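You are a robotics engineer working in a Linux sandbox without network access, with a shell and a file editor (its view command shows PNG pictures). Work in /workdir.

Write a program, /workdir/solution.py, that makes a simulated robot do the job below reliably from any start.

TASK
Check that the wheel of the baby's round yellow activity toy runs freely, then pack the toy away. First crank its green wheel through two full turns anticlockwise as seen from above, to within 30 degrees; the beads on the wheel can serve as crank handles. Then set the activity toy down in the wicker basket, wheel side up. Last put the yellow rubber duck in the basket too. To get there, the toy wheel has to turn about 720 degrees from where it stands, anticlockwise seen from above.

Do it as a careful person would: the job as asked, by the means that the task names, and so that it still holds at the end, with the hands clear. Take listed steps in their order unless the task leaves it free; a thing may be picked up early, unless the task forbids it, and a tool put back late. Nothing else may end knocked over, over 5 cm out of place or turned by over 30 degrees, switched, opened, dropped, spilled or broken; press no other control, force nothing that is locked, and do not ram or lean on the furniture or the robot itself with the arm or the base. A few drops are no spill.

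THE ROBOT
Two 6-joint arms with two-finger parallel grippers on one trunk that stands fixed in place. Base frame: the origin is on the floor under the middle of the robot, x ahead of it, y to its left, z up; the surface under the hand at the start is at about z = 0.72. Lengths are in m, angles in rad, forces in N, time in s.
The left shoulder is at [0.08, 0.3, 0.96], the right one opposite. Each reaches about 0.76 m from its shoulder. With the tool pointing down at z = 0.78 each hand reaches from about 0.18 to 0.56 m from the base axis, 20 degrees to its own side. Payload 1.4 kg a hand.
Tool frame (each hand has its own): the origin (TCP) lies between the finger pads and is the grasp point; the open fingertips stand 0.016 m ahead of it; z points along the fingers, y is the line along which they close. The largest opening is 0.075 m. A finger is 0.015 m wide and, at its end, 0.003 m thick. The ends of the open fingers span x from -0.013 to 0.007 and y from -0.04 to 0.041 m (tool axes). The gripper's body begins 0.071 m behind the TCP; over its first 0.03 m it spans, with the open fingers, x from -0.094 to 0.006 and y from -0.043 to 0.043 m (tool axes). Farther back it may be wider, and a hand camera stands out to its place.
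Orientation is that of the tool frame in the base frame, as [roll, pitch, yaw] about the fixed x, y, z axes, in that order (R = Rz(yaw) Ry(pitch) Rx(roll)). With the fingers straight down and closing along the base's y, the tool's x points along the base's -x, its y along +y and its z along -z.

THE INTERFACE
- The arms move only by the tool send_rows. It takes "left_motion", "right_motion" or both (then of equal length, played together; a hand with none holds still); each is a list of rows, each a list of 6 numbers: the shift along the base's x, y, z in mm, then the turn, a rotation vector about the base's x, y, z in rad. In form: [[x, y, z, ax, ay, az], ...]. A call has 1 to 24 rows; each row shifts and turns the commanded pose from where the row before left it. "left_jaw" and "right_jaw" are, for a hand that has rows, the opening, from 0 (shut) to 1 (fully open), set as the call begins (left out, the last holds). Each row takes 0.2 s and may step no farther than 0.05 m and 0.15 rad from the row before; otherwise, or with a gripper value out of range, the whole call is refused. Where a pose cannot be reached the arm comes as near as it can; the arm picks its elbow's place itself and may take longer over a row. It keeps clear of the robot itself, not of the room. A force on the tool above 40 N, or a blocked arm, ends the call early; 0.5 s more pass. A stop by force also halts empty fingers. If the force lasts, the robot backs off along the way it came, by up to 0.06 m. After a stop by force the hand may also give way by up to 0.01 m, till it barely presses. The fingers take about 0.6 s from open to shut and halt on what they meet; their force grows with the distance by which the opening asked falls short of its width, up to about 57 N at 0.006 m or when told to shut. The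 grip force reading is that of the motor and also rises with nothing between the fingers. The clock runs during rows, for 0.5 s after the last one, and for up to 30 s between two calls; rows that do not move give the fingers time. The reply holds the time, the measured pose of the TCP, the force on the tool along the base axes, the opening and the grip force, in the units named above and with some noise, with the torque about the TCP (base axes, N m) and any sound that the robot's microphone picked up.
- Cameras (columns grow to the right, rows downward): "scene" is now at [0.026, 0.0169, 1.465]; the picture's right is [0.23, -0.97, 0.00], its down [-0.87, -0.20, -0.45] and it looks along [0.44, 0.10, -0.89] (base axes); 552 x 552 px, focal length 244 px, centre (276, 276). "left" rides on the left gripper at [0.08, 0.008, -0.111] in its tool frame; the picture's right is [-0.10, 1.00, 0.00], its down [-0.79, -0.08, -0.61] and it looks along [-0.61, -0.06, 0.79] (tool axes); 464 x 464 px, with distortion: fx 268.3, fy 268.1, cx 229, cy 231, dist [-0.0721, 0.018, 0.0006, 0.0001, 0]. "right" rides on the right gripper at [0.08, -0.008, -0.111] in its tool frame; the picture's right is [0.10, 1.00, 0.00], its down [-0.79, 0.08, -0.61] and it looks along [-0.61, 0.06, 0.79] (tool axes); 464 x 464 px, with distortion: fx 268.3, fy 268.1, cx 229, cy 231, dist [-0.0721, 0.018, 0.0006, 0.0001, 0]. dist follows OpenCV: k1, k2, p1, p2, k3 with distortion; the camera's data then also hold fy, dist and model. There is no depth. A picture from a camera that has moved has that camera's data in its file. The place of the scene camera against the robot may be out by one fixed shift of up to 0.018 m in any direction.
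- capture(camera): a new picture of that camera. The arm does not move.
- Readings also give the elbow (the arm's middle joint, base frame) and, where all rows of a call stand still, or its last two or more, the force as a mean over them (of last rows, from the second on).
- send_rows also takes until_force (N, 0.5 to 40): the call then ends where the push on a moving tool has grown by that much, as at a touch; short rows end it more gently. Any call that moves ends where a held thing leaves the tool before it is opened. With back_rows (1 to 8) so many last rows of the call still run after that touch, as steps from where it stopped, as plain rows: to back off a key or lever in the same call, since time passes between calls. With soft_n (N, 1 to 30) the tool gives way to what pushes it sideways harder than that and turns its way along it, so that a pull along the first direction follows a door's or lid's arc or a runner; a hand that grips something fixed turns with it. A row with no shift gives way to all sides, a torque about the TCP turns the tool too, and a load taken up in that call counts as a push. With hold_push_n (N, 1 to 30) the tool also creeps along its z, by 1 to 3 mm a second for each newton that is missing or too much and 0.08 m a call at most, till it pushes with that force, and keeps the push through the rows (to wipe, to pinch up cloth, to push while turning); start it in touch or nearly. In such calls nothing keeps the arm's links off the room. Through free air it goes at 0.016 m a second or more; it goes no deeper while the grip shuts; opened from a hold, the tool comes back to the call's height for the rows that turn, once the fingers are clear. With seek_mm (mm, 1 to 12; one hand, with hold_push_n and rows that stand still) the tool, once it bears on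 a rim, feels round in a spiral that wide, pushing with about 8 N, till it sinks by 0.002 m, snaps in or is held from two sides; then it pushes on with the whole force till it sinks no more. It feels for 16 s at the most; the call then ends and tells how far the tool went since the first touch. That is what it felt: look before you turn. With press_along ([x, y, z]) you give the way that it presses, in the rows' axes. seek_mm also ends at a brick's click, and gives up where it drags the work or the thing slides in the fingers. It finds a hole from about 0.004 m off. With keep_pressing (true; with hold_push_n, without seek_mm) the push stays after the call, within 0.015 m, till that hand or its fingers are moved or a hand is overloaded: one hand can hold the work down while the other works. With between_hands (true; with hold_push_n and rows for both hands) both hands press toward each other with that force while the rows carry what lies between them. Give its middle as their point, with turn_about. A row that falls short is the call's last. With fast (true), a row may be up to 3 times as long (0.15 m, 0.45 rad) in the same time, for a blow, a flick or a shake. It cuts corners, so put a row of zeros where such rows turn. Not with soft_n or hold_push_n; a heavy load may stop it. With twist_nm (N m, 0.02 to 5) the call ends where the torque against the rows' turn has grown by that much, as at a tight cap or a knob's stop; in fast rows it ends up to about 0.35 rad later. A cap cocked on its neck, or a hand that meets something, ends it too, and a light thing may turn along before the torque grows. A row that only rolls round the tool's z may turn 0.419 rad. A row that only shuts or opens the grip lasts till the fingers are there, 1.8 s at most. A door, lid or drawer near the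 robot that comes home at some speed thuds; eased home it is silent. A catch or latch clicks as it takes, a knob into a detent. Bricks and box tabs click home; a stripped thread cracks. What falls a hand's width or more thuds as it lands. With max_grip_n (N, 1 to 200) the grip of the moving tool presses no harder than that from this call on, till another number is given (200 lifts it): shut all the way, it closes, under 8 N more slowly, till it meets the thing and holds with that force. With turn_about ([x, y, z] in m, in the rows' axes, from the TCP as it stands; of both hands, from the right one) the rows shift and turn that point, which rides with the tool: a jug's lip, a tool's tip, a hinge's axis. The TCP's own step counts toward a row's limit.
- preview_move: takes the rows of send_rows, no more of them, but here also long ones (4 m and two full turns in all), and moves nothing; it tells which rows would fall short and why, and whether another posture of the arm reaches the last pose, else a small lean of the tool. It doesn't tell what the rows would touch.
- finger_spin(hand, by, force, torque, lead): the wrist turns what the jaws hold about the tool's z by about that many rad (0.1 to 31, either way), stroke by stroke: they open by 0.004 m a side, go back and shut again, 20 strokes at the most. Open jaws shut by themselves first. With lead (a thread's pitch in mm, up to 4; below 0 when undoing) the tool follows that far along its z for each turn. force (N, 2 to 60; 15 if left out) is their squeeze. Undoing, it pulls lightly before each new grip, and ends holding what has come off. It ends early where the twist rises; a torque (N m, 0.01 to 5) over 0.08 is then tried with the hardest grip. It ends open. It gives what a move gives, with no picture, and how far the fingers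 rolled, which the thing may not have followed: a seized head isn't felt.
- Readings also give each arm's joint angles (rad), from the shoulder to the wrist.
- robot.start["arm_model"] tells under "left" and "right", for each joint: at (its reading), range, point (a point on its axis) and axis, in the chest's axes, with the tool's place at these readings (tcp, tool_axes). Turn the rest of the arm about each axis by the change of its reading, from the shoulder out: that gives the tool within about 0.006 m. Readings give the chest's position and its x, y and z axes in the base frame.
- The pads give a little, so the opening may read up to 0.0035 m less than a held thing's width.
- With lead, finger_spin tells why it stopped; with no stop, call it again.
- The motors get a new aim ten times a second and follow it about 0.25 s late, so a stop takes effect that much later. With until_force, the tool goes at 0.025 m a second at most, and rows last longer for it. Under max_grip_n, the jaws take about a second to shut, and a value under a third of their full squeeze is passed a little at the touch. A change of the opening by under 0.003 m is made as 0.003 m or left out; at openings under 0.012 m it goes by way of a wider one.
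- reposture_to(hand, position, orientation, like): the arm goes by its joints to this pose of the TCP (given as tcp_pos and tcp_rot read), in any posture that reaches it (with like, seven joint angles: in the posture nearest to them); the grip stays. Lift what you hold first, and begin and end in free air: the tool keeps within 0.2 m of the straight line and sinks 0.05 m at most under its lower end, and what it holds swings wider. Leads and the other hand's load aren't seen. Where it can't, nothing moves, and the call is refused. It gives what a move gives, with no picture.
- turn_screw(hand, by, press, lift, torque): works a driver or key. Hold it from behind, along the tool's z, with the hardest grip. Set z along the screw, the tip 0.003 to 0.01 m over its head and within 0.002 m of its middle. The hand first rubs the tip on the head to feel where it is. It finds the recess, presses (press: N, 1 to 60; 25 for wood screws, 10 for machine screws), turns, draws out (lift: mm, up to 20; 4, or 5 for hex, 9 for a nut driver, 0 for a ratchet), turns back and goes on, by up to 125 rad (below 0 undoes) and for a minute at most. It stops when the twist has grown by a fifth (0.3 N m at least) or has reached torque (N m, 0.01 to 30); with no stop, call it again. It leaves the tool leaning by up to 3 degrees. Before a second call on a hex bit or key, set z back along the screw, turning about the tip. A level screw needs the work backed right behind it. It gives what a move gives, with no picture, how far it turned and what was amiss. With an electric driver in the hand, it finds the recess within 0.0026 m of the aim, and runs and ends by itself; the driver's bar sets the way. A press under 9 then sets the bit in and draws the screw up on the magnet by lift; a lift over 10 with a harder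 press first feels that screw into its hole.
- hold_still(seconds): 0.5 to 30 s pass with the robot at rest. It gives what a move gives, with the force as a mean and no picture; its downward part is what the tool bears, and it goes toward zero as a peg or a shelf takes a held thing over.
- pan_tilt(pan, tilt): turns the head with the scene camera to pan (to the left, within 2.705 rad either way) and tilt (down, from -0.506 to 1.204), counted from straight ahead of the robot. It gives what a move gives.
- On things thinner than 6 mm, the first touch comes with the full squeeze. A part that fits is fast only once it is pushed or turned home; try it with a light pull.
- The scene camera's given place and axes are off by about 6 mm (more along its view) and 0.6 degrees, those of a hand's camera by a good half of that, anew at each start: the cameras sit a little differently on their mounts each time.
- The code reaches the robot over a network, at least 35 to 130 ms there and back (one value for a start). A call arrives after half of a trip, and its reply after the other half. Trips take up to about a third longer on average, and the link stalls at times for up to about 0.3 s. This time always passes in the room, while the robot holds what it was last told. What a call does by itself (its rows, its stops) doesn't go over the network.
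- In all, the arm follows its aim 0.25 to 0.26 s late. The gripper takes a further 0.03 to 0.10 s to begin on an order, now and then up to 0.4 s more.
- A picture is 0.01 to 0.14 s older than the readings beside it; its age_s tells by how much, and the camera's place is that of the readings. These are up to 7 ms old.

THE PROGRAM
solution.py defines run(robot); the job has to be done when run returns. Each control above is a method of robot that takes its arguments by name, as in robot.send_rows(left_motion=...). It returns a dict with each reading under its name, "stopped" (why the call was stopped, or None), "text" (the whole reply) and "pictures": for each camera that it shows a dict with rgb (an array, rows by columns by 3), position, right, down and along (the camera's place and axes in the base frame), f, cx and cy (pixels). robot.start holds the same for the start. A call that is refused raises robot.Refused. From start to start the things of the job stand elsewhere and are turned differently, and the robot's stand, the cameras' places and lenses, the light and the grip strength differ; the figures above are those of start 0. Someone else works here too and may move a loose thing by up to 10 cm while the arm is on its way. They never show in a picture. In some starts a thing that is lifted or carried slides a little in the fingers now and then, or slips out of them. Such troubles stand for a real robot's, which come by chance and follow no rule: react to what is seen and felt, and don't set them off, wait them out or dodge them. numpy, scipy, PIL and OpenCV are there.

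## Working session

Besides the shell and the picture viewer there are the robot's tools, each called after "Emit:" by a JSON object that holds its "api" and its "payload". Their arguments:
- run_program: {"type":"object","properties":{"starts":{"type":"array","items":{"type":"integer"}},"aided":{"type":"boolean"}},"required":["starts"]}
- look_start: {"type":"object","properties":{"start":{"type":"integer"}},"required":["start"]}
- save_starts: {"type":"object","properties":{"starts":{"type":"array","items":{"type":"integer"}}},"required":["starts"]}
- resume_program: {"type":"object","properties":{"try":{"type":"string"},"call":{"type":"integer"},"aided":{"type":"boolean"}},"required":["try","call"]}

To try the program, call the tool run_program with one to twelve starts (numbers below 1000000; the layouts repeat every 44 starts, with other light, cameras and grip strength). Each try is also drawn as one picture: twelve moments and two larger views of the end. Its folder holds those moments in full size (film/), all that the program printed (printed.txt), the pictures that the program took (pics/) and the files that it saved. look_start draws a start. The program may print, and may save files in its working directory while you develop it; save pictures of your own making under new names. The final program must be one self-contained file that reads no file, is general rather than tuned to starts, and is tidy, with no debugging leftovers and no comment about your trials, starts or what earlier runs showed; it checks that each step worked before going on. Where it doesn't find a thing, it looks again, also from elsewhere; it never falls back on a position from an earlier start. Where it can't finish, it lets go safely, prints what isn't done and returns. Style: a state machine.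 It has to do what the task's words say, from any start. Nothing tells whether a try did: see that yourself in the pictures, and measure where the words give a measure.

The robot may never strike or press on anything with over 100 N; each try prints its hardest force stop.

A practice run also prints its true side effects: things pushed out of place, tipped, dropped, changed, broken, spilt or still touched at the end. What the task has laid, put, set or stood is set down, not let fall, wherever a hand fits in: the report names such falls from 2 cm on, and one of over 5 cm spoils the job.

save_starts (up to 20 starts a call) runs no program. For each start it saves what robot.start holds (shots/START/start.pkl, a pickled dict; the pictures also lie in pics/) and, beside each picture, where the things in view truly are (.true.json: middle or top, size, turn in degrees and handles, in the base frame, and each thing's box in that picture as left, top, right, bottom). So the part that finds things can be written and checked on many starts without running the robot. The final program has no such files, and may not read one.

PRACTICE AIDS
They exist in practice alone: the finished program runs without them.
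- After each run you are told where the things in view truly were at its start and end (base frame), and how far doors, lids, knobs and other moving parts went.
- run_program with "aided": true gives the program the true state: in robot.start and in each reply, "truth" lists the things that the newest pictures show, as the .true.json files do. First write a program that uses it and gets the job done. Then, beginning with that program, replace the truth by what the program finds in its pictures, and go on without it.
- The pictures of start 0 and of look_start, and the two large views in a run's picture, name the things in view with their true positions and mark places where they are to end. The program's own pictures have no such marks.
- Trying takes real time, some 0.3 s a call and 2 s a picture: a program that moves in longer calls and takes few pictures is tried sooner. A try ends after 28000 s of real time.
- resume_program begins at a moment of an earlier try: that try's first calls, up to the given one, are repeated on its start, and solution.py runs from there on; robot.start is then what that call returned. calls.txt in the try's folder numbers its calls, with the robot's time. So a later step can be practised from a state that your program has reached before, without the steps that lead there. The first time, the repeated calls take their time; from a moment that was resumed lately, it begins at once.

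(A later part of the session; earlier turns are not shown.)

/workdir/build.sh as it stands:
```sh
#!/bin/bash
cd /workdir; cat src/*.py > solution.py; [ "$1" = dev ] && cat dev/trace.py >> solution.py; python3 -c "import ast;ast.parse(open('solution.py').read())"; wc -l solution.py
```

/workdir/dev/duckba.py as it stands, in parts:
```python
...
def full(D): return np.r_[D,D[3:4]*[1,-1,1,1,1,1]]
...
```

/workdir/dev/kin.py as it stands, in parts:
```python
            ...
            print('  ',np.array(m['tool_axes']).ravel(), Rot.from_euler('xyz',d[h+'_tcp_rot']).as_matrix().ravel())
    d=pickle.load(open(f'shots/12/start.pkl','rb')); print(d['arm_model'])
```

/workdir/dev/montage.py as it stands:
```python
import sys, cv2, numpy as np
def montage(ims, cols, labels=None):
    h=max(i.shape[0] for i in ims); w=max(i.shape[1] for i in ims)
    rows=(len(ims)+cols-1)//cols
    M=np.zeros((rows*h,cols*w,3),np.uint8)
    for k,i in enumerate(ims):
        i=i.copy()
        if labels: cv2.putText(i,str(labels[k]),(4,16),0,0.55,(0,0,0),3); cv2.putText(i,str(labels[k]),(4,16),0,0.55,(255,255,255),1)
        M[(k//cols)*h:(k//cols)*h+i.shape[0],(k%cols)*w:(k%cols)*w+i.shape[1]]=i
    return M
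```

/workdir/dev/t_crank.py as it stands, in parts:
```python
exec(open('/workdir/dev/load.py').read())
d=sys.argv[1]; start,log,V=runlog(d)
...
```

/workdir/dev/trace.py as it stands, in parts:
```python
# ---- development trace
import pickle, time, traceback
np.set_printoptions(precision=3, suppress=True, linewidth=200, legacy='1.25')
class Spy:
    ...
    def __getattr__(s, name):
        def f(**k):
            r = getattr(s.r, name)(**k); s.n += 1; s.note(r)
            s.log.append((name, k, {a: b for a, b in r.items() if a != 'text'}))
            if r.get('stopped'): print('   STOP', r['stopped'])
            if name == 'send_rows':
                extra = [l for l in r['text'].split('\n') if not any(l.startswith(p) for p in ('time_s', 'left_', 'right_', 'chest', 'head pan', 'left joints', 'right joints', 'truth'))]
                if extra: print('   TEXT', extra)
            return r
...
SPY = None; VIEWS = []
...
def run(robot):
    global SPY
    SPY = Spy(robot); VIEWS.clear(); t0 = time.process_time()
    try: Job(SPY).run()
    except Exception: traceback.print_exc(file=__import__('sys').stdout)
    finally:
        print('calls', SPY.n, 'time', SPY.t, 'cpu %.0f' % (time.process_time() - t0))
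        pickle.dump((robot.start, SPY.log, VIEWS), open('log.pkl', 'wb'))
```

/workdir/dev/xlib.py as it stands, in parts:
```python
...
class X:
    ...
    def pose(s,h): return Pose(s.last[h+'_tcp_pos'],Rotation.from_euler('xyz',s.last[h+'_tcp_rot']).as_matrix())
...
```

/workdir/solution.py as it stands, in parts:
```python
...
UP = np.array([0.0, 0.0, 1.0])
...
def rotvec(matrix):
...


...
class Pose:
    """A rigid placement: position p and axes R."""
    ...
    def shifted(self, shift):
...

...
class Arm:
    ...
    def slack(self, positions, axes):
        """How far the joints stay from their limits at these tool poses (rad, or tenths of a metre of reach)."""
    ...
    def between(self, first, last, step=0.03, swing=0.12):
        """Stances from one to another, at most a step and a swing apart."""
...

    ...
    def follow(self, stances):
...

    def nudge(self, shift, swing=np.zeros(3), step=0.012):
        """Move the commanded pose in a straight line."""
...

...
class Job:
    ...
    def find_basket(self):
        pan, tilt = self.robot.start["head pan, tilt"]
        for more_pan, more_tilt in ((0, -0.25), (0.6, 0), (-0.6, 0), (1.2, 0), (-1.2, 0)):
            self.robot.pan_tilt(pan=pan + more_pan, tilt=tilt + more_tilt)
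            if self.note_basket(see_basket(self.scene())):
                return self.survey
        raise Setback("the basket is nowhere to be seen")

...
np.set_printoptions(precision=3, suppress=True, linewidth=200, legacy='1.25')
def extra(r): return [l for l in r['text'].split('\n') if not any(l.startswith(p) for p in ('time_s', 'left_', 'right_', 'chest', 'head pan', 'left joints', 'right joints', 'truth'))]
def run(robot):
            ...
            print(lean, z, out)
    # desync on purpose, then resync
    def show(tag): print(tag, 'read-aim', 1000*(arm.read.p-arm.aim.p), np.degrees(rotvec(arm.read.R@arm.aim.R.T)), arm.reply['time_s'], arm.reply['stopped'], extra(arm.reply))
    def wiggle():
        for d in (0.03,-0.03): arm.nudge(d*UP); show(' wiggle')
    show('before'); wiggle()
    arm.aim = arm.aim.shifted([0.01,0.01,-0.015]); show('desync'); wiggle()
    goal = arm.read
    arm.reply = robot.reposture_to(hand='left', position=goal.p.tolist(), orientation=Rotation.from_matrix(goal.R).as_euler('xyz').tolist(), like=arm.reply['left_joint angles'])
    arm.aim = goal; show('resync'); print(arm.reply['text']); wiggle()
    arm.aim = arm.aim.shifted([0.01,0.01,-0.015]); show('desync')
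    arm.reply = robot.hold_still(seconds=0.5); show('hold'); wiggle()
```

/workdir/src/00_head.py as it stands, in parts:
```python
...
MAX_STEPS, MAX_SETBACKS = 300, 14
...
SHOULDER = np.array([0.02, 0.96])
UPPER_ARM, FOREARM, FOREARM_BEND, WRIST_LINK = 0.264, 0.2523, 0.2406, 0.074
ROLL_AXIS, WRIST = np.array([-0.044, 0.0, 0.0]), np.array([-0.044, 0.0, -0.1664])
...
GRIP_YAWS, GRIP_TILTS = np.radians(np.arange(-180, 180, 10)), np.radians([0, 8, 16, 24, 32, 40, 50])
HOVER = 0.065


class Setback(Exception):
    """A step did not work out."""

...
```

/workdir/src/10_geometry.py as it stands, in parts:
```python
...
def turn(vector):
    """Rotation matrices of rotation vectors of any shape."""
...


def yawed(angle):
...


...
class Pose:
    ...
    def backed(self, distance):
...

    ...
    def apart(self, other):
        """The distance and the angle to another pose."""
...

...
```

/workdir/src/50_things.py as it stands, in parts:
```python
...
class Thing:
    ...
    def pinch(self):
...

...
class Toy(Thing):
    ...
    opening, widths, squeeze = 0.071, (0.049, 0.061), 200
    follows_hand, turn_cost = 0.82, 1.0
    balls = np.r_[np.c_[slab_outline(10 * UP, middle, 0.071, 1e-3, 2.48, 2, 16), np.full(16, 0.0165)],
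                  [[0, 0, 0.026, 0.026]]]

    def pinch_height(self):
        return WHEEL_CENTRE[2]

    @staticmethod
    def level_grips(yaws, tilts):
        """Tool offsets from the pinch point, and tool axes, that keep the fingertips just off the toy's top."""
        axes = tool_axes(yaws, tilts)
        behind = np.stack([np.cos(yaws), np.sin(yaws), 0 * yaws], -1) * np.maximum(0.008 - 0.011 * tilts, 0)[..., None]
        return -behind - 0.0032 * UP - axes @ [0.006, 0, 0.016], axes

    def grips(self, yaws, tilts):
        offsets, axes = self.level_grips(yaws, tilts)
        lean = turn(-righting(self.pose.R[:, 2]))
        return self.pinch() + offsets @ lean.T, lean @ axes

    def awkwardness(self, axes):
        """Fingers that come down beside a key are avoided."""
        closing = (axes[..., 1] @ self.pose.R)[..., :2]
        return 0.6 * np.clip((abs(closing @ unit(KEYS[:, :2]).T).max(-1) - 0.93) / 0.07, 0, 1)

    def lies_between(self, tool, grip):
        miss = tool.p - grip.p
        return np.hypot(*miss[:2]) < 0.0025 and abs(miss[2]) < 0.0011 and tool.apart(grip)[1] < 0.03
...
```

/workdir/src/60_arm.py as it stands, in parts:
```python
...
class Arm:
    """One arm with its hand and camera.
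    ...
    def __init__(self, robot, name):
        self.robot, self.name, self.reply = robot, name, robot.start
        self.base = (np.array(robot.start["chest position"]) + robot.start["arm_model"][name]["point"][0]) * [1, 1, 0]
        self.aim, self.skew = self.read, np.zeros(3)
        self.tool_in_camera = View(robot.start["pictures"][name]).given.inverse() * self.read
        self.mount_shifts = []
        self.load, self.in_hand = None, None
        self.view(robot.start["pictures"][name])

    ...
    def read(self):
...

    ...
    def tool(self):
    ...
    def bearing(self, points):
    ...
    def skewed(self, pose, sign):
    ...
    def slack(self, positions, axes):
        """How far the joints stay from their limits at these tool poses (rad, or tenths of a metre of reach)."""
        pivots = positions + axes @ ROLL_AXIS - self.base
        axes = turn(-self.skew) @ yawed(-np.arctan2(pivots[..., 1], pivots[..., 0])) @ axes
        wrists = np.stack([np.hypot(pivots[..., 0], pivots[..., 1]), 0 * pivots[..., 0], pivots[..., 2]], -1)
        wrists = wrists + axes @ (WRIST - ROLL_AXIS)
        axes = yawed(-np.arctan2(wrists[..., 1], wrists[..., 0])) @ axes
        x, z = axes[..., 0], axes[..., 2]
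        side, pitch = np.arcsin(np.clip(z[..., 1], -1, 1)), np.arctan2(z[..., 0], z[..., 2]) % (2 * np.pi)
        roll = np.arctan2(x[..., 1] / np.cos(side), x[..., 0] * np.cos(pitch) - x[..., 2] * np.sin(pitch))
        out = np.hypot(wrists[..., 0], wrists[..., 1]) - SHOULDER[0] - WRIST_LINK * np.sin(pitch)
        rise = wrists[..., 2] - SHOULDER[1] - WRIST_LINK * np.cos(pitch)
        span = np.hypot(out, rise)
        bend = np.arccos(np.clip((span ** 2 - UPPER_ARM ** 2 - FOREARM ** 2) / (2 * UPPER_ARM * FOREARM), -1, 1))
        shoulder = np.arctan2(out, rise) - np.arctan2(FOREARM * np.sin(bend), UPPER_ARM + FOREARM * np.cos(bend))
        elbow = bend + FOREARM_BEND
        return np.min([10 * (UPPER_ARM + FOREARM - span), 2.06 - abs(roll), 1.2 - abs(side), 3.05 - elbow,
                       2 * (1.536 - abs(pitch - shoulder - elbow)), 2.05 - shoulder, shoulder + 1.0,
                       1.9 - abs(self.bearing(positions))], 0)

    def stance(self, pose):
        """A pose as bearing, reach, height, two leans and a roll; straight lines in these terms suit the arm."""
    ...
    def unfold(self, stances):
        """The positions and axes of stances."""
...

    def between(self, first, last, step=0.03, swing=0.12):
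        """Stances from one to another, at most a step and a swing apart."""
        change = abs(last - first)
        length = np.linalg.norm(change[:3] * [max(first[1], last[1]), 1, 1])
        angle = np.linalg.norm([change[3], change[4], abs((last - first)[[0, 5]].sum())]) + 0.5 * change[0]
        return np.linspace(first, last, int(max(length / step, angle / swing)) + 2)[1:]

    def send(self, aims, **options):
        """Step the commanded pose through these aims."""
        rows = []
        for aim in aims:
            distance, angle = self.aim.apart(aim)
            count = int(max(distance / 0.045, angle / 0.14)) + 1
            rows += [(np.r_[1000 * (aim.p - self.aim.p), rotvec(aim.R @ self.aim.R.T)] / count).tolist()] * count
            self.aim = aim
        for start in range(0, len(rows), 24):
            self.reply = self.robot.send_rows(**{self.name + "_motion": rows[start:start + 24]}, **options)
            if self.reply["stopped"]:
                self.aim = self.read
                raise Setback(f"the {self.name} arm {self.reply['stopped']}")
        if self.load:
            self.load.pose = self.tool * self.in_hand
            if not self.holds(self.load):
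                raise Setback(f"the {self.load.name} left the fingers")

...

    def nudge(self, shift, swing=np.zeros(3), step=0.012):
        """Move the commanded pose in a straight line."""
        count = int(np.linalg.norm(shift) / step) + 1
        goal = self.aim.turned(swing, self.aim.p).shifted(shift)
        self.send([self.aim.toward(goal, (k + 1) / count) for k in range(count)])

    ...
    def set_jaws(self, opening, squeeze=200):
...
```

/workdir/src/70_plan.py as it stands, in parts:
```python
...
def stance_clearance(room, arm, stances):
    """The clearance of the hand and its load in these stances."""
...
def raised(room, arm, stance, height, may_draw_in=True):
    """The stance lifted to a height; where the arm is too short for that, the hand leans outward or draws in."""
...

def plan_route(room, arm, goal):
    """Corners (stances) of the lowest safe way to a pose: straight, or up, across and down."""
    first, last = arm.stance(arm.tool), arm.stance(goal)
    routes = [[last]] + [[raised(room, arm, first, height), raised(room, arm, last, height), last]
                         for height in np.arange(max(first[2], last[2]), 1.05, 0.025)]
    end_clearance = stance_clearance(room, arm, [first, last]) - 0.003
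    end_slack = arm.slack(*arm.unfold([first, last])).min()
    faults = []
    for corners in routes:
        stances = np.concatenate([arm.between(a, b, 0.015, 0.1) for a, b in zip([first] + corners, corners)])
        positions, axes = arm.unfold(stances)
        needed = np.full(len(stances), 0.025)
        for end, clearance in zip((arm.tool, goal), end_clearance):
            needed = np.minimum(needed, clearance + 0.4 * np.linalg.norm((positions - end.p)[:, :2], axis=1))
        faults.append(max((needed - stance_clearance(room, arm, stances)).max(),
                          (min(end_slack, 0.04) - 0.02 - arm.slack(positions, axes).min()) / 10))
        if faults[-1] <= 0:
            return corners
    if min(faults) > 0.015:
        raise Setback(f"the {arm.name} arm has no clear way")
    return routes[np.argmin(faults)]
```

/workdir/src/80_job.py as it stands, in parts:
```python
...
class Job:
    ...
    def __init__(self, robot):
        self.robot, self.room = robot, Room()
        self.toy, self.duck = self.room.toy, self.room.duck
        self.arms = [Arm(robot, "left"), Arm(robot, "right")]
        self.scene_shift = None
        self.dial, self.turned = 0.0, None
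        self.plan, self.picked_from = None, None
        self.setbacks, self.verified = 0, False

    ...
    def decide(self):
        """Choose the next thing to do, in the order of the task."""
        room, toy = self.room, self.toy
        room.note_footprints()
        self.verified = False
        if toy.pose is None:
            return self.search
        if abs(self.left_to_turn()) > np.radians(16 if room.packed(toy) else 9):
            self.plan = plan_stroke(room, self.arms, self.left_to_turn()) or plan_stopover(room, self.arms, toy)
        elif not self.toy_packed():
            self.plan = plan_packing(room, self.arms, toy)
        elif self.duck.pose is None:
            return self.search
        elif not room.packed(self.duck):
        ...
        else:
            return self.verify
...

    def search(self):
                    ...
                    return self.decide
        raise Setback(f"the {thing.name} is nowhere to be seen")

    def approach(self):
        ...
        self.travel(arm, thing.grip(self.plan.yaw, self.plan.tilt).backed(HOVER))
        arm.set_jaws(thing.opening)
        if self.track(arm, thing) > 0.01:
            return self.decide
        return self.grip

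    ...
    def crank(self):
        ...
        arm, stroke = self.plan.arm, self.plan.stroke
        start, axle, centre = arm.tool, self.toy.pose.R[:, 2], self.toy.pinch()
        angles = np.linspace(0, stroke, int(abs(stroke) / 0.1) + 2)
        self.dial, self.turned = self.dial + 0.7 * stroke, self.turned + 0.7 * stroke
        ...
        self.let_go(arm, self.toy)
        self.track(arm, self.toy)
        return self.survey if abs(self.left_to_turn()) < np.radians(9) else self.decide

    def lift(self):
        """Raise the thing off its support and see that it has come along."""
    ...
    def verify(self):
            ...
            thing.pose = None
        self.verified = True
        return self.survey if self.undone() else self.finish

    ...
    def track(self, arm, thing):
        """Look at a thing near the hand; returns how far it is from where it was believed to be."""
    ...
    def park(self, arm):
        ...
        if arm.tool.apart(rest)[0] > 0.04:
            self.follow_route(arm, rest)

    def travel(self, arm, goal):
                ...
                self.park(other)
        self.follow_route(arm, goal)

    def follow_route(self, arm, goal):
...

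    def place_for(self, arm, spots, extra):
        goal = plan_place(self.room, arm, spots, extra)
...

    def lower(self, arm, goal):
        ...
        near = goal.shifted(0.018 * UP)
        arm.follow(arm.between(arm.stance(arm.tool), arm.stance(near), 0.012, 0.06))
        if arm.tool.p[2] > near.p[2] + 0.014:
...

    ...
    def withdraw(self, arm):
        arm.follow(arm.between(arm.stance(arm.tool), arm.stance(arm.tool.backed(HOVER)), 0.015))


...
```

```bash
cd /workdir && head -5 runs/007_start12/printed.txt | cut -c1-330; cat > /tmp/a.py <<'E'
exec(open('/workdir/dev/load.py').read())
class R: start=pickle.load(open('shots/12/start.pkl','rb'))
arm=Arm(R,'left'); s0=arm.stance(arm.tool); print(s0)
def sh(positions,axes):
        self=arm
        pivots = positions + axes @ ROLL_AXIS - self.base
        axes = turn(-self.skew) @ yawed(-np.arctan2(pivots[..., 1], pivots[..., 0])) @ axes
        wrists = np.stack([np.hypot(pivots[..., 0], pivots[..., 1]), 0 * pivots[..., 0], pivots[..., 2]], -1)
        wrists = wrists + axes @ (WRIST - ROLL_AXIS)
        axes = yawed(-np.arctan2(wrists[..., 1], wrists[..., 0])) @ axes
        x, z = axes[..., 0], axes[..., 2]
        pitch = np.arctan2(z[..., 0], z[..., 2]) % (2 * np.pi)
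        out = np.hypot(wrists[..., 0], wrists[..., 1]) - SHOULDER[0] - WRIST_LINK * np.sin(pitch)
        rise = wrists[..., 2] - SHOULDER[1] - WRIST_LINK * np.cos(pitch)
        span = np.hypot(out, rise)
        bend = np.arccos(np.clip((span ** 2 - UPPER_ARM ** 2 - FOREARM ** 2) / (2 * UPPER_ARM * FOREARM), -1, 1))
        shoulder = np.arctan2(out, rise) - np.arctan2(FOREARM * np.sin(bend), UPPER_ARM + FOREARM * np.cos(bend))
        return shoulder, bend+FOREARM_BEND
for g in ([0,0.32,0.95,0,0,0],[0,0.3,0.99,0,0,0],[0,0.27,0.99,0,0,0],[1.2,0.27,0.99,0,0,0],[0,0.35,0.93,0,0,0]):
    S=np.linspace(s0,g,12); a,b=sh(*arm.unfold(S)); print(g,a.round(2),b.round(2))
for d in ([0,0,.1],[.05,0,.1],[.1,0,.1],[.1,0,0],[-.02,0,0],[0,.05,.05],[.06,0,.1]):
    P=arm.tool.p+np.outer(np.linspace(0,1,8),d); a,b=sh(P,np.repeat(arm.tool.R[None],8,0)); print(d,a.round(2),b.round(2))
E
python3 /tmp/a.py
```

```text
stance [ 0.071  0.187  0.877 -0.043 -0.702 -0.354]
[0, 0, 0.1] {'stopped': None, 'text': "left hand would fall short: row 1 (row 1: the arm would meet the robot's body; short by 0.099 m and 0.0 rad; another posture of the arm reaches the last pose)", 'left hand would fall short': "row 1 (row 1: the arm would meet the robot's body; short by 0.099 m and 0.0 rad; another posture of
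[0.05, 0, 0.1] {'stopped': None, 'text': "left hand would fall short: row 1 (row 1: the arm would meet the robot's body; short by 0.111 m and 0.0 rad; another posture of the arm reaches the last pose)", 'left hand would fall short': "row 1 (row 1: the arm would meet the robot's body; short by 0.111 m and 0.0 rad; another posture
[0.1, 0, 0.1] {'stopped': None, 'text': "left hand would fall short: row 1 (row 1: the arm would meet the robot's body; short by 0.139 m and 0.0 rad; another posture of the arm reaches the last pose)", 'left hand would fall short': "row 1 (row 1: the arm would meet the robot's body; short by 0.139 m and 0.0 rad; another posture 
[0.1, 0, 0] {'stopped': None, 'text': 'every row is in reach', 'every row is in reach': '', 'pictures': {}}
[ 0.0712  0.1871  0.8773 -0.0426 -0.7024 -0.3539]
[0, 0.32, 0.95, 0, 0, 0] [-0.9  -0.74 -0.6  -0.47 -0.36 -0.25 -0.15 -0.05  0.05  0.15  0.25  0.36] [2.86 2.76 2.66 2.55 2.44 2.33 2.21 2.09 1.96 1.82 1.68 1.52]
[0, 0.3, 0.99, 0, 0, 0] [-0.9  -0.75 -0.63 -0.51 -0.41 -0.31 -0.21 -0.11 -0.02  0.08  0.18  0.28] [2.86 2.75 2.64 2.53 2.41 2.29 2.17 2.04 1.91 1.77 1.63 1.47]
[0, 0.27, 0.99, 0, 0, 0] [-0.9  -0.77 -0.66 -0.55 -0.46 -0.37 -0.28 -0.19 -0.1  -0.02  0.07  0.16] [2.86 2.76 2.65 2.55 2.44 2.33 2.22 2.11 1.99 1.87 1.74 1.61]
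[1.2, 0.27, 0.99, 0, 0, 0] [-0.9  -0.77 -0.66 -0.55 -0.46 -0.37 -0.28 -0.19 -0.1  -0.02  0.07  0.16] [2.86 2.76 2.65 2.55 2.44 2.33 2.22 2.11 1.99 1.87 1.74 1.61]
[0, 0.35, 0.93, 0, 0, 0] [-0.9  -0.72 -0.56 -0.42 -0.3  -0.18 -0.07  0.04  0.14  0.25  0.37  0.48] [2.86 2.76 2.66 2.55 2.44 2.31 2.19 2.05 1.91 1.76 1.6  1.42]
[0, 0, 0.1] [-0.9  -0.91 -0.91 -0.91 -0.91 -0.9  -0.89 -0.87] [2.86 2.8  2.74 2.69 2.63 2.57 2.51 2.45]
[0.05, 0, 0.1] [-0.9  -0.86 -0.82 -0.79 -0.75 -0.72 -0.68 -0.64] [2.86 2.79 2.73 2.66 2.59 2.53 2.46 2.39]
[0.1, 0, 0.1] [-0.9  -0.81 -0.74 -0.67 -0.6  -0.54 -0.48 -0.42] [2.86 2.78 2.7  2.62 2.54 2.46 2.37 2.29]
[0.1, 0, 0] [-0.9  -0.79 -0.69 -0.6  -0.52 -0.44 -0.36 -0.29] [2.86 2.83 2.81 2.78 2.74 2.71 2.66 2.62]
[-0.02, 0, 0] [-0.9  -0.92 -0.94 -0.96 -0.98 -1.01 -1.03 -1.05] [2.86 2.86 2.86 2.87 2.87 2.87 2.87 2.88]
[0, 0.05, 0.05] [-0.9  -0.9  -0.9  -0.9  -0.89 -0.87 -0.86 -0.84] [2.86 2.83 2.8  2.77 2.74 2.7  2.67 2.64]
[0.06, 0, 0.1] [-0.9  -0.85 -0.81 -0.76 -0.72 -0.68 -0.64 -0.6 ] [2.86 2.79 2.72 2.65 2.59 2.52 2.44 2.37]
```

```bash
cd /workdir && cat > dev/e4.py <<'E'

np.set_printoptions(precision=3, suppress=True, linewidth=200, legacy='1.25')
def extra(r): return [l for l in r['text'].split('\n') if not any(l.startswith(p) for p in ('time_s', 'left_', 'right_', 'chest', 'head pan', 'left joints', 'right joints', 'truth'))]
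def run(robot):
    arm = Arm(robot, 'left')
    def prev(*goals):
        rows=[]; a=arm.aim
        for g in goals: rows.append(np.r_[1000*(g.p-a.p), rotvec(g.R@a.R.T)].tolist()); a=g
        return robot.preview_move(left_motion=rows)['text']
    s0=arm.stance(arm.tool); rest=np.array([1.2,0.27,0.99,0,0,0])
    for out,up in ((0.01,0),(0.02,0),(0.03,0),(0.03,0.01),(0.04,0.015),(0.04,0.02),(0.05,0.0),(0.06,0.01)):
        s1=s0+[0,out,up,0,0,0]
        S=np.r_[[s1],arm.between(s1,rest)][:24]
        print(out,up,prev(*[Pose(*p) for p in zip(*arm.unfold(S))])[:130])
    arm.nudge(np.array([0.06,0,0.0]), step=0.03); print(arm.read.p, extra(arm.reply))
    arm.follow(arm.between(arm.stance(arm.tool), np.array([0.6,0.3,0.99,0,0,0]))); print(arm.read.p - arm.aim.p, extra(arm.reply))
    for lean in (0, -0.35, -0.7):
        for z in (0.8, 0.88, 0.96, 1.04):
            out = []
            for reach in (0.12, 0.16, 0.2, 0.24, 0.28):
                g = Pose(*arm.unfold([0.6, reach, z, 0, lean, 0]))
                t = prev(g)
                out.append(('BODY' if 'body' in t else 'joint' if 'joint' in t else 'ok' if 'short' not in t else 'far') + '/%.2f' % arm.slack(g.p, g.R))
            print(lean, z, out)
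    def show(tag): print(tag, 'read-aim', 1000*(arm.read.p-arm.aim.p), np.degrees(rotvec(arm.read.R@arm.aim.R.T)), arm.reply['time_s'], arm.reply['stopped'], extra(arm.reply))
    def wiggle():
        for d in (0.03,-0.03): arm.nudge(d*UP); show(' wiggle')
    show('before'); wiggle()
    arm.aim = arm.aim.shifted([0.01,0.01,-0.015]); show('desync'); wiggle()
    goal = arm.read
    arm.reply = robot.reposture_to(hand='left', position=goal.p.tolist(), orientation=Rotation.from_matrix(goal.R).as_euler('xyz').tolist(), like=arm.reply['left_joint angles'])
    arm.aim = goal; show('resync'); wiggle()
    arm.aim = arm.aim.shifted([0.01,0.01,-0.015]); show('desync')
    arm.reply = robot.hold_still(seconds=0.5); show('hold'); wiggle()
E
cat src/*.py dev/e4.py > solution.py
```

```text
(no output)
```

Emit:
{"api": "run_program", "payload": {"starts": [12], "aided": true}}

```text
start 12: the program ran to its end; ended at 20 s after 80 calls; force stops 0; side effects: none; picture: runs/008_start12/film.png
truly, at the start (base frame, m): toy wheel middle [0.488, -0.044, 0.759], turned to 0.0 degrees (shut 0.0, open 180.0); baby activity toy middle [0.49, -0.044, 0.736], turned -101.0 degrees; wicker basket top [0.363, 0.252, 0.728], turned -19.0 degrees; rubber duck middle [0.595, -0.313, 0.758], turned 82.0 degrees; wicker basket middle [0.363, 0.252, 0.785], turned -19.0 degrees; toy car middle [0.3, -0.37, 0.751], turned -90.0 degrees; right toy key middle [0.444, -0.081, 0.754], slid to -0.0 (shut 0.0, open 0.003); left toy key middle [0.461, 0.007, 0.754], slid to -0.0 (shut 0.0, open 0.003); screwdriver middle [0.63, -0.518, 0.731], turned 84.0 degrees; screwdriver middle [0.668, 0.401, 0.733], turned 42.0 degrees
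truly, at the end (base frame, m): toy wheel middle [0.488, -0.044, 0.759], turned to 0.0 degrees (shut 0.0, open 180.0); baby activity toy middle [0.49, -0.044, 0.736], turned -101.0 degrees; wicker basket top [0.363, 0.252, 0.728], turned -19.0 degrees; rubber duck middle [0.595, -0.313, 0.758], turned 82.0 degrees; wicker basket middle [0.363, 0.252, 0.785], turned -19.0 degrees; toy car middle [0.3, -0.37, 0.751], turned -90.0 degrees; right toy key middle [0.444, -0.081, 0.754], slid to -0.0 (shut 0.0, open 0.003); left toy key middle [0.461, 0.007, 0.754], slid to -0.0 (shut 0.0, open 0.003); loose right pink cabinet door middle [0.642, 0.677, 0.855], turned 132.0 degrees; screwdriver middle [0.63, -0.518, 0.731], turned 84.0 degrees; screwdriver middle [0.668, 0.401, 0.733], turned 42.0 degrees
truly, parts that move: toy wheel turns from 0 (shut) to 180 (open) degrees: 0 at the start, 0 to 0 on the way, 0 at the end; right toy key slides from 0 (shut) to 3 (open) mm: -0 at the start, -0 to -0 on the way, -0 at the end; left toy key slides from 0 (shut) to 3 (open) mm: -0 at the start, -0 to -0 on the way, -0 at the end
0.01 0 left hand would fall short: row 3, 4, 5, 6, 7, 8, 9, 10, 11, 12, 13, 14, 15, 16, 17, 18, 19, 20 (row 3: the arm would meet the rob
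0.02 0 every row is in reach
0.03 0 every row is in reach
0.03 0.01 every row is in reach
0.04 0.015 every row is in reach
0.04 0.02 every row is in reach
0.05 0.0 every row is in reach
0.06 0.01 every row is in reach
[0.303 0.314 0.874] []
[-0.    -0.002 -0.   ] []
0 0.8 ['BODY/0.32', 'BODY/0.47', 'ok/0.62', 'ok/0.79', 'ok/0.98']
0 0.88 ['BODY/0.53', 'ok/0.65', 'ok/0.79', 'ok/0.95', 'ok/1.12']
0 0.96 ['ok/0.41', 'ok/0.53', 'ok/0.59', 'ok/0.60', 'ok/0.56']
0 1.04 ['joint/-0.19', 'joint/-0.10', 'joint/-0.05', 'joint/-0.04', 'joint/-0.10']
-0.35 0.8 ['BODY/0.06', 'BODY/0.17', 'ok/0.30', 'ok/0.45', 'ok/0.60']
-0.35 0.88 ['BODY/0.18', 'BODY/0.41', 'BODY/0.52', 'ok/0.64', 'ok/0.78']
-0.35 0.96 ['BODY/0.21', 'ok/0.39', 'ok/0.56', 'ok/0.72', 'ok/0.88']
-0.35 1.04 ['ok/0.16', 'ok/0.35', 'ok/0.49', 'ok/0.59', 'ok/0.65']
-0.7 0.8 ['BODY/-0.64', 'BODY/-0.12', 'BODY/-0.03', 'BODY/0.10', 'BODY/0.25']
-0.7 0.88 ['BODY/-0.38', 'BODY/-0.08', 'BODY/0.21', 'ok/0.32', 'ok/0.43']
-0.7 0.96 ['BODY/-0.20', 'BODY/-0.01', 'BODY/0.19', 'ok/0.38', 'ok/0.56']
-0.7 1.04 ['ok/-0.01', 'ok/0.13', 'ok/0.27', 'ok/0.43', 'ok/0.58']
before read-aim [-0.101 -1.693 -0.2  ] [ 0.14  -0.044 -0.482] 4.9 None []
 wiggle read-aim [ 0.599 -1.493 -0.1  ] [ 0.189 -0.218 -0.367] 10.0 None []
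 wiggle read-aim [ 0.399 -0.093 -0.5  ] [-0.189  0.218 -0.195] 11.2 None []
desync read-aim [ -9.601 -10.093  14.5  ] [-0.189  0.218 -0.195] 11.2 None []
 wiggle read-aim [-10.101 -10.793  16.1  ] [ 0.181 -0.224 -0.195] 12.4 None []
 wiggle read-aim [-9.201 -9.893 16.1  ] [-0.189  0.218 -0.195] 13.6 None []
resync read-aim [ 0.  -0.2 -0.1] [ 0.047  0.032 -0.058] 14.3 None []
 wiggle read-aim [-0.5 -0.7 -0.4] [ 0.144 -0.11  -0.   ] 15.6 None []
 wiggle read-aim [ 0.1  0.1 -1.6] [-0.178  0.364 -0.   ] 16.8 None []
desync read-aim [-9.9 -9.9 13.4] [-0.178  0.364 -0.   ] 16.8 None []
hold read-aim [ -9.6 -10.7  13.5] [-0.289  0.427 -0.115] 17.8 None []
 wiggle read-aim [-10.9 -10.8  14.2] [ 0.032 -0.047 -0.   ] 19.0 None []
 wiggle read-aim [ -9.8 -10.2  13.8] [-0.233  0.465 -0.115] 20.1 None []
```

```bash
cd /workdir && python3 - <<'E'
import re
def sub(path, old, new):
    s=open(path).read(); assert s.count(old)==1,(path,old,s.count(old)); open(path,'w').write(s.replace(old,new))
A='src/60_arm.py'
sub(A,"""        self.mount_shifts = []
""","""        self.mount_shifts, self.margin = [], 0.0
""")
sub(A,"""                       1.9 - abs(self.bearing(positions))], 0)
""","""                       1.9 - abs(self.bearing(positions))], 0) - self.margin
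""")
s=open(A).read()
i=s.index("    def send(self, aims"); j=s.index("    def nudge(")
s=s[:i]+'''    def aims(self, stances):
        return [self.skewed(Pose(*pose), -1) for pose in zip(*self.unfold(stances))]

    @staticmethod
    def row(first, last):
        return np.r_[1000 * (last.p - first.p), rotvec(last.R @ first.R.T)]

    def can_follow(self, stances):
        """Ask the robot whether it reaches these stances in turn."""
        aims = self.aims(stances[::-1][::len(stances) // 24 + 1][::-1])
        rows = [self.row(first, last).tolist() for first, last in zip([self.aim] + aims, aims)]
        return "fall short" not in self.robot.preview_move(**{self.name + "_motion": rows})["text"]

    def send(self, aims, **options):
        """Step the commanded pose through these aims."""
        rows = []
        for aim in aims:
            distance, angle = self.aim.apart(aim)
            count = int(max(distance / 0.045, angle / 0.14)) + 1
            rows += [(self.row(self.aim, aim) / count).tolist()] * count
            self.aim = aim
        for start in range(0, len(rows), 24):
            self.reply = self.robot.send_rows(**{self.name + "_motion": rows[start:start + 24]}, **options)
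            if self.load:
                self.load.pose = self.tool * self.in_hand
            fell_short = "out of reach" in self.reply["text"]
            if fell_short or self.reply["stopped"]:
                self.aim, self.margin = self.read, min(self.margin + 0.04 * fell_short, 0.12)
                raise Setback(f"the {self.name} arm {self.reply['stopped'] or 'fell short'}")
            if self.load and not self.holds(self.load):
                self.aim = self.read
                raise Setback(f"the {self.load.name} left the fingers")

    def take_aim(self):
        """Command the present pose outright, since a move that was cut short leaves the commanded pose unknown."""
        self.aim = self.read
        self.reply = self.robot.reposture_to(
            hand=self.name, position=self.reply[self.name + "_tcp_pos"],
            orientation=self.reply[self.name + "_tcp_rot"], like=self.reply[self.name + "_joint angles"])

    def holds(self, thing):
        return thing.widths[0] < self.gap < thing.widths[1]

    def follow(self, stances):
        self.send(self.aims(stances))
        distance, angle = self.read.apart(self.aim)
        if distance > 0.035 or angle > 0.15:
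            self.aim = self.read
            raise Setback(f"the {self.name} arm did not get where it was sent")

'''+s[j:]
open(A,'w').write(s)

P='src/70_plan.py'
s=open(P).read()
i=s.index("def plan_route(")
s=s[:i]+'''def route_fault(room, arm, stances):
    """How much clearance or slack a way lacks, beyond what its ends lack already."""
    positions, axes = arm.unfold(stances)
    clearance, slack = stance_clearance(room, arm, stances), arm.slack(positions, axes)
    needed = np.full(len(stances), 0.025)
    for end in (0, -1):
        beside = np.linalg.norm((positions - positions[end])[:, :2], axis=1)
        needed = np.minimum(needed, clearance[end] - 0.003 + 0.4 * beside)
    return max((needed - clearance).max(), (min(slack[0], slack[-1], 0.04) - 0.02 - slack.min()) / 10, 0)


def plan_route(room, arm, goal):
    """Stances along the lowest safe way to a pose: straight, or up, across and down; a folded arm first moves out."""
    here, last = arm.stance(arm.tool), arm.stance(goal)
    makeshifts = []
    for first in (here, here + [0, 0.04, 0.015, 0, 0, 0]):
        for height in [None, *np.arange(max(first[2], last[2]), 1.05, 0.025)]:
            aloft = [raised(room, arm, end, height) for end in (first, last) if height]
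            corners = [here, first, *aloft, last]
            fault = route_fault(room, arm, np.r_[[here], arm.along(corners, 0.015, 0.1)])
            route = arm.along(corners, *((0.02, 0.07) if arm.load else (0.035, 0.12)))
            if fault > 0:
                makeshifts.append((fault, route))
            elif arm.can_follow(route):
                return route
    for fault, route in sorted(makeshifts, key=lambda makeshift: makeshift[0]):
        if fault < 0.015 and arm.can_follow(route):
            return route
    raise Setback(f"the {arm.name} arm has no clear way")


'''
open(P,'w').write(s)

s=open(A).read()
i=s.index("    def between("); j=s.index("    def aims(")
s=s[:i]+'''    @staticmethod
    def along(corners, step, swing):
        """Stances from the first corner through the others, at most a step and a swing apart."""
        stances = []
        for first, last in zip(corners, corners[1:]):
            change = last - first
            length = np.linalg.norm(change[:3] * [max(first[1], last[1]), 1, 1])
            angle = np.linalg.norm([change[3], change[4], change[0] + change[5]]) + 0.5 * abs(change[0])
            stances += list(np.linspace(first, last, int(np.ceil(max(length / step, angle / swing))) + 1)[1:])
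        return np.array(stances or corners[-1:])

'''+s[j:]
s=s.replace('''    def nudge(''','''    def glide(self, goal, step, swing=0.06):
        """Go straight to a pose nearby."""
        self.follow(self.along([self.stance(self.tool), self.stance(goal)], step, swing))

    def nudge(''')
open(A,'w').write(s)

J='src/80_job.py'
sub(J,"""            self.follow_route(arm, rest)
""","""            arm.follow(plan_route(self.room, arm, rest))
""")
s=open(J).read()
i=s.index("        self.follow_route(arm, goal)"); j=s.index("    def place_for(")
s=s[:i]+"        arm.follow(plan_route(self.room, arm, goal))\n\n"+s[j:]
open(J,'w').write(s)
sub(J,"arm.follow(arm.between(arm.stance(arm.tool), arm.stance(near), 0.012, 0.06))","arm.glide(near, 0.012)")
sub(J,"arm.follow(arm.between(arm.stance(arm.tool), arm.stance(arm.tool.backed(HOVER)), 0.015))","arm.glide(arm.tool.backed(HOVER), 0.015)")
sub(J,"""        arm.set_jaws(thing.opening)
        if self.track(arm, thing) > 0.01:
            return self.decide
""","""        arm.take_aim()
        arm.set_jaws(thing.opening)
        skew = arm.skew
        if self.track(arm, thing) > 0.01 or np.linalg.norm(arm.skew - skew) > 0.03:
            return self.decide
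""")
sub(J,"""        start, axle, centre = arm.tool, self.toy.pose.R[:, 2], self.toy.pinch()
""","""        start, axle, centre = arm.tool.shifted(-CRANK_PRESS * UP), self.toy.pose.R[:, 2], self.toy.pinch()
        before = self.turned
""")
sub(J,"""        self.track(arm, self.toy)
        return self.survey if""","""        self.track(arm, self.toy)
        if abs(self.turned - before - stroke) > np.pi / 2:
            raise Setback("the wheel did not follow the hand")
        return self.survey if""")
sub(J,"""        raise Setback(f"the {thing.name} is nowhere to be seen")""","""        self.setbacks += MAX_SETBACKS // 4
        raise Setback(f"the {thing.name} is nowhere to be seen")""")
sub(J,"self.setbacks, self.verified = 0, False","self.setbacks = 0")
sub(J,"        self.verified = False\n","")
sub(J,"        self.verified = True\n","")
sub('src/00_head.py',"HOVER = 0.065\n","HOVER = 0.065\n\n# While it cranks, the hand aims this much too low, so that the toy's body stays put on the table.\nCRANK_PRESS = 0.003\n")

T='dev/trace.py'
s=open(T).read()
s=s.replace("import pickle, time, traceback\n","import pickle, time, traceback, builtins\nOUT = open('trace.txt', 'w')\ndef print(*a, **k):\n    builtins.print(*a, file=OUT, flush=True)\n    if a and str(a[0]).startswith(('Setback', 'Done', 'Not done', 'calls', 'Traceback', '   STOP', '   TEXT')): builtins.print(f'#{SPY.n}', *[str(x)[:1500] for x in a])\n")
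s=s.replace("traceback.print_exc(file=__import__('sys').stdout)","print(traceback.format_exc())")
s=s.replace("s.log.append((name, k, {a: b for a, b in r.items() if a != 'text'}))","s.log.append((name, k, {a: b for a, b in r.items() if a != 'text'}))\n            if name == 'preview_move' and 'short' in r['text']: print('   preview', r['text'][:20], r['text'][r['text'].find('('):][:120])")
open(T,'w').write(s)
E
grep -n "between" src/*.py dev/t_plan.py; ./build.sh dev
```

```text
src/50_things.py:51:    def lies_between(self, tool, grip):
src/50_things.py:83:    def lies_between(self, tool, grip):
src/80_job.py:116:            if thing.lies_between(arm.tool, thing.grip(plan.yaw, plan.tilt)):
1639 solution.py
```

Emit:
{"api": "run_program", "payload": {"starts": [4,12,14,18], "aided": true}}

```text
start 4: the program ran to its end; ended at 354 s after 336 calls; force stops 0; side effects: none; picture: runs/009_start4/film.png
truly, at the start (base frame, m): toy wheel middle [0.603, -0.18, 0.759], turned to 0.0 degrees (shut 0.0, open 180.0); baby activity toy middle [0.604, -0.178, 0.736], turned -37.0 degrees; wicker basket top [0.474, 0.214, 0.728], turned -180.0 degrees; rubber duck middle [0.716, -0.399, 0.758], turned 37.0 degrees; wicker basket middle [0.474, 0.214, 0.785], turned -180.0 degrees; toy car middle [0.45, -0.47, 0.751], turned -90.0 degrees; right toy key middle [0.617, -0.235, 0.754], slid to -0.0 (shut 0.0, open 0.003); right pink door pivot pin middle [0.608, 0.55, 0.866], slid to -0.0 (shut 0.0, open 0.008); right pink door handle screw middle [0.641, 0.533, 0.884], turned to 0.0 degrees (shut 0.0, open 720.0); screwdriver middle [0.818, 0.301, 0.733], turned 42.0 degrees; right teal door pivot pin middle [0.678, 0.614, 0.759], slid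 to -0.0 (shut 0.0, open 0.008)
truly, at the end (base frame, m): toy wheel middle [0.512, 0.204, 0.767], turned to 707.6 degrees (shut 0.0, open 180.0); baby activity toy middle [0.511, 0.206, 0.745], turned 14.0 degrees; wicker basket top [0.473, 0.215, 0.728], turned -180.0 degrees; rubber duck middle [0.716, -0.399, 0.758], turned 37.0 degrees; wicker basket middle [0.473, 0.215, 0.785], turned -180.0 degrees; toy car middle [0.45, -0.47, 0.751], turned -90.0 degrees
truly, parts that move: toy wheel turns from 0 (shut) to 180 (open) degrees: 0 at the start, -0.1 to 717.1 on the way, 707.6 at the end; right toy key slides from 0 (shut) to 3 (open) mm: -0 at the start, -0 to -0 on the way, -0 at the end; right pink door pivot pin slides from 0 (shut) to 8 (open) mm: -0 at the start, -0 to -0 on the way, -0 at the end; right pink door handle screw turns from 0 (shut) to 720 (open) degrees: 0 at the start, 0 to 0 on the way, 0 at the end; right teal door pivot pin slides from 0 (shut) to 8 (open) mm: -0 at the start, -0 to -0 on the way, -0 at the end; left toy key slides from 0 (shut) to 3 (open) mm: -0 at the start, -0 to -0 on the way, -0 at the end
#39    STOP stopped in row 4 (right hand): the held thing left the tool; the commanded pose is now the measured one
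#39    TEXT ['stopped in row 4 (right hand): the held thing left the tool; the commanded pose is now the measured one']
#39 Setback: the right arm stopped in row 4 (right hand): the held thing left the tool; the commanded pose is now the measured one
#99 Setback: the right arm has no clear way
#320    STOP stopped in row 24 (left hand): the held thing left the tool; the commanded pose is now the measured one
#320    TEXT ['heard: thud', 'stopped in row 24 (left hand): the held thing left the tool; the commanded pose is now the measured one']
#320 Setback: the left arm stopped in row 24 (left hand): the held thing left the tool; the commanded pose is now the measured one
#325 Setback: no arm can get at the rubber duck
#326 Setback: no arm can get at the rubber duck
#327 Setback: no arm can get at the rubber duck
#328 Setback: no arm can get at the rubber duck
#329 Setback: no arm can get at the rubber duck
#330 Setback: no arm can get at the rubber duck
#331 Setback: no arm can get at the rubber duck
#332 Setback: no arm can get at the rubber duck
#333 Setback: no arm can get at the rubber duck
#334 Setback: no arm can get at the rubber duck
#335 Setback: no arm can get at the rubber duck
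#336 Setback: no arm can get at the rubber duck
#336 Not done: putting the duck in the basket
#336 calls 336 time 340.7 cpu 24

start 12: the program ran to its end; ended at 385 s after 335 calls; force stops 0; side effects: none; picture: runs/009_start12/film.png
truly, at the start (base frame, m): toy wheel middle [0.488, -0.044, 0.759], turned to 0.0 degrees (shut 0.0, open 180.0); baby activity toy middle [0.49, -0.044, 0.736], turned -101.0 degrees; wicker basket top [0.363, 0.252, 0.728], turned -19.0 degrees; rubber duck middle [0.595, -0.313, 0.758], turned 82.0 degrees; wicker basket middle [0.363, 0.252, 0.785], turned -19.0 degrees; toy car middle [0.3, -0.37, 0.751], turned -90.0 degrees; right toy key middle [0.444, -0.081, 0.754], slid to -0.0 (shut 0.0, open 0.003); left toy key middle [0.461, 0.007, 0.754], slid to -0.0 (shut 0.0, open 0.003); screwdriver middle [0.63, -0.518, 0.731], turned 84.0 degrees; screwdriver middle [0.668, 0.401, 0.733], turned 42.0 degrees
truly, at the end (base frame, m): toy wheel middle [0.416, 0.232, 0.767], turned to 716.7 degrees (shut 0.0, open 180.0); baby activity toy middle [0.418, 0.232, 0.744], turned -105.0 degrees; wicker basket top [0.363, 0.252, 0.728], turned -19.0 degrees; rubber duck middle [0.285, 0.346, 0.766], turned -30.0 degrees; wicker basket middle [0.363, 0.252, 0.785], turned -19.0 degrees; toy car middle [0.3, -0.37, 0.751], turned -90.0 degrees; cabinet top panel middle [0.284, -0.865, 0.74], turned -94.0 degrees; left toy key middle [0.393, 0.285, 0.762], slid to -0.0 (shut 0.0, open 0.003)
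truly, parts that move: toy wheel turns from 0 (shut) to 180 (open) degrees: 0 at the start, 0 to 718.6 on the way, 716.7 at the end; right toy key slides from 0 (shut) to 3 (open) mm: -0 at the start, -0 to -0 on the way, -0 at the end; left toy key slides from 0 (shut) to 3 (open) mm: -0 at the start, -0 to -0 on the way, -0 at the end; left orange cabinet door turns from 0 (shut) to 150 (open) degrees: 0 at the start, 0 to 0 on the way, 0 at the end; right orange cabinet door turns from 0 (shut) to 150 (open) degrees: 0 at the start, 0 to 0 on the way, 0 at the end; right pink door pivot pin slides from 0 (shut) to 8 (open) mm: -0 at the start, -0 to -0 on the way, -0 at the end; left teal door pivot pin slides from 0 (shut) to 8 (open) mm: -0 at the start, -0 to -0 on the way, -0 at the end
#53 Setback: the right arm has no clear way
#85 Setback: the right arm has no clear way
#122 Setback: the right arm has no clear way
#335 Done: the wheel turned 717 degrees; the toy and the duck are in the basket.
#335 calls 335 time 384.8 cpu 18

start 14: the program ran to its end; ended at 250 s after 193 calls; force stops 0; side effects: none; picture: runs/009_start14/film.png
truly, at the start (base frame, m): toy wheel middle [0.283, -0.277, 0.759], turned to 0.0 degrees (shut 0.0, open 180.0); baby activity toy middle [0.281, -0.276, 0.736], turned 88.0 degrees; wicker basket top [0.49, -0.037, 0.728], turned 145.0 degrees; wicker basket middle [0.49, -0.037, 0.785], turned 145.0 degrees; left toy key middle [0.317, -0.323, 0.754], slid to -0.0 (shut 0.0, open 0.003); right toy key middle [0.321, -0.233, 0.754], slid to -0.0 (shut 0.0, open 0.003); microfibre cloth middle [0.731, -0.491, 0.726], its own corners [[0.685, -0.389, 0.723], [0.603, -0.501, 0.732], [0.796,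 -0.458, 0.728], [0.859, -0.479, 0.724]], 62% lying open; toy car middle [0.021, -0.474, 0.751], turned -135.0 degrees
truly, at the end (base frame, m): toy wheel middle [0.444, -0.019, 0.767], turned to 716.0 degrees (shut 0.0, open 180.0); baby activity toy middle [0.442, -0.018, 0.744], turned 56.0 degrees; wicker basket top [0.49, -0.037, 0.728], turned 145.0 degrees; rubber duck middle [0.539, -0.126, 0.766], turned 120.0 degrees; wicker basket middle [0.49, -0.037, 0.785], turned 145.0 degrees; toy car middle [0.021, -0.474, 0.751], turned -135.0 degrees; screwdriver middle [0.15, -0.812, 0.731], turned 39.0 degrees
truly, parts that move: toy wheel turns from 0 (shut) to 180 (open) degrees: 0 at the start, 0 to 718.3 on the way, 716 at the end; left toy key slides from 0 (shut) to 3 (open) mm: -0 at the start, -0 to -0 on the way, -0 at the end; right toy key slides from 0 (shut) to 3 (open) mm: -0 at the start, -0 to -0 on the way, -0 at the end; right orange cabinet door turns from 0 (shut) to 150 (open) degrees: 0 at the start, 0 to 0 on the way, 0 at the end; left orange cabinet door turns from 0 (shut) to 150 (open) degrees: 0 at the start, 0 to 0 on the way, 0 at the end
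#193 Done: the wheel turned 716 degrees; the toy and the duck are in the basket.
#193 calls 193 time 250.3 cpu 10

start 18: the program ran to its end; ended at 395 s after 378 calls; force stops 0; side effects: none; picture: runs/009_start18/film.png
truly, at the start (base frame, m): toy wheel middle [0.265, -0.136, 0.759], turned to 0.0 degrees (shut 0.0, open 180.0); baby activity toy middle [0.264, -0.134, 0.736], turned 32.0 degrees; wicker basket top [0.433, 0.2, 0.728], turned -80.0 degrees; rubber duck middle [0.559, -0.3, 0.758], turned 73.0 degrees; wicker basket middle [0.433, 0.2, 0.785], turned -80.0 degrees; toy car middle [0.3, -0.42, 0.751], turned -90.0 degrees; right toy key middle [0.322, -0.142, 0.754], slid to -0.0 (shut 0.0, open 0.003); left toy key middle [0.246, -0.19, 0.754], slid to -0.0 (shut 0.0, open 0.003); screwdriver middle [0.668, 0.351, 0.733], turned 42.0 degrees; screwdriver middle [0.63, -0.568, 0.731], turned 84.0 degrees; loose right pink cabinet door middle [0.642, 0.627, 0.855], turned 132.0 degrees; loose left teal cabinet door middle [0.694, 0.61, 0.75], turned 117.0 degrees
truly, at the end (base frame, m): toy wheel middle [0.443, 0.149, 0.767], turned to 709.5 degrees (shut 0.0, open 180.0); baby activity toy middle [0.443, 0.151, 0.744], turned 19.0 degrees; wicker basket top [0.433, 0.2, 0.728], turned -80.0 degrees; rubber duck middle [0.38, 0.28, 0.766], turned 77.0 degrees; wicker basket middle [0.433, 0.2, 0.785], turned -80.0 degrees; toy car middle [0.3, -0.42, 0.751], turned -90.0 degrees
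truly, parts that move: toy wheel turns from 0 (shut) to 180 (open) degrees: 0 at the start, 0 to 714.8 on the way, 709.5 at the end; right toy key slides from 0 (shut) to 3 (open) mm: -0 at the start, -0 to -0 on the way, -0 at the end; left toy key slides from 0 (shut) to 3 (open) mm: -0 at the start, -0 to -0 on the way, -0 at the end; left pink door pivot pin slides from 0 (shut) to 8 (open) mm: -0 at the start, -0 to -0 on the way, -0 at the end; right orange cabinet door turns from 0 (shut) to 150 (open) degrees: 0 at the start, 0 to 0 on the way, 0 at the end; left orange cabinet door turns from 0 (shut) to 150 (open) degrees: 0 at the start, 0 to 0 on the way, 0 at the end; left teal door handle screw turns from 0 (shut) to 720 (open) degrees: -0 at the start, -0 to -0 on the way, -0 at the end
#378 Done: the wheel turned 709 degrees; the toy and the duck are in the basket.
#378 calls 378 time 394.7 cpu 17
```

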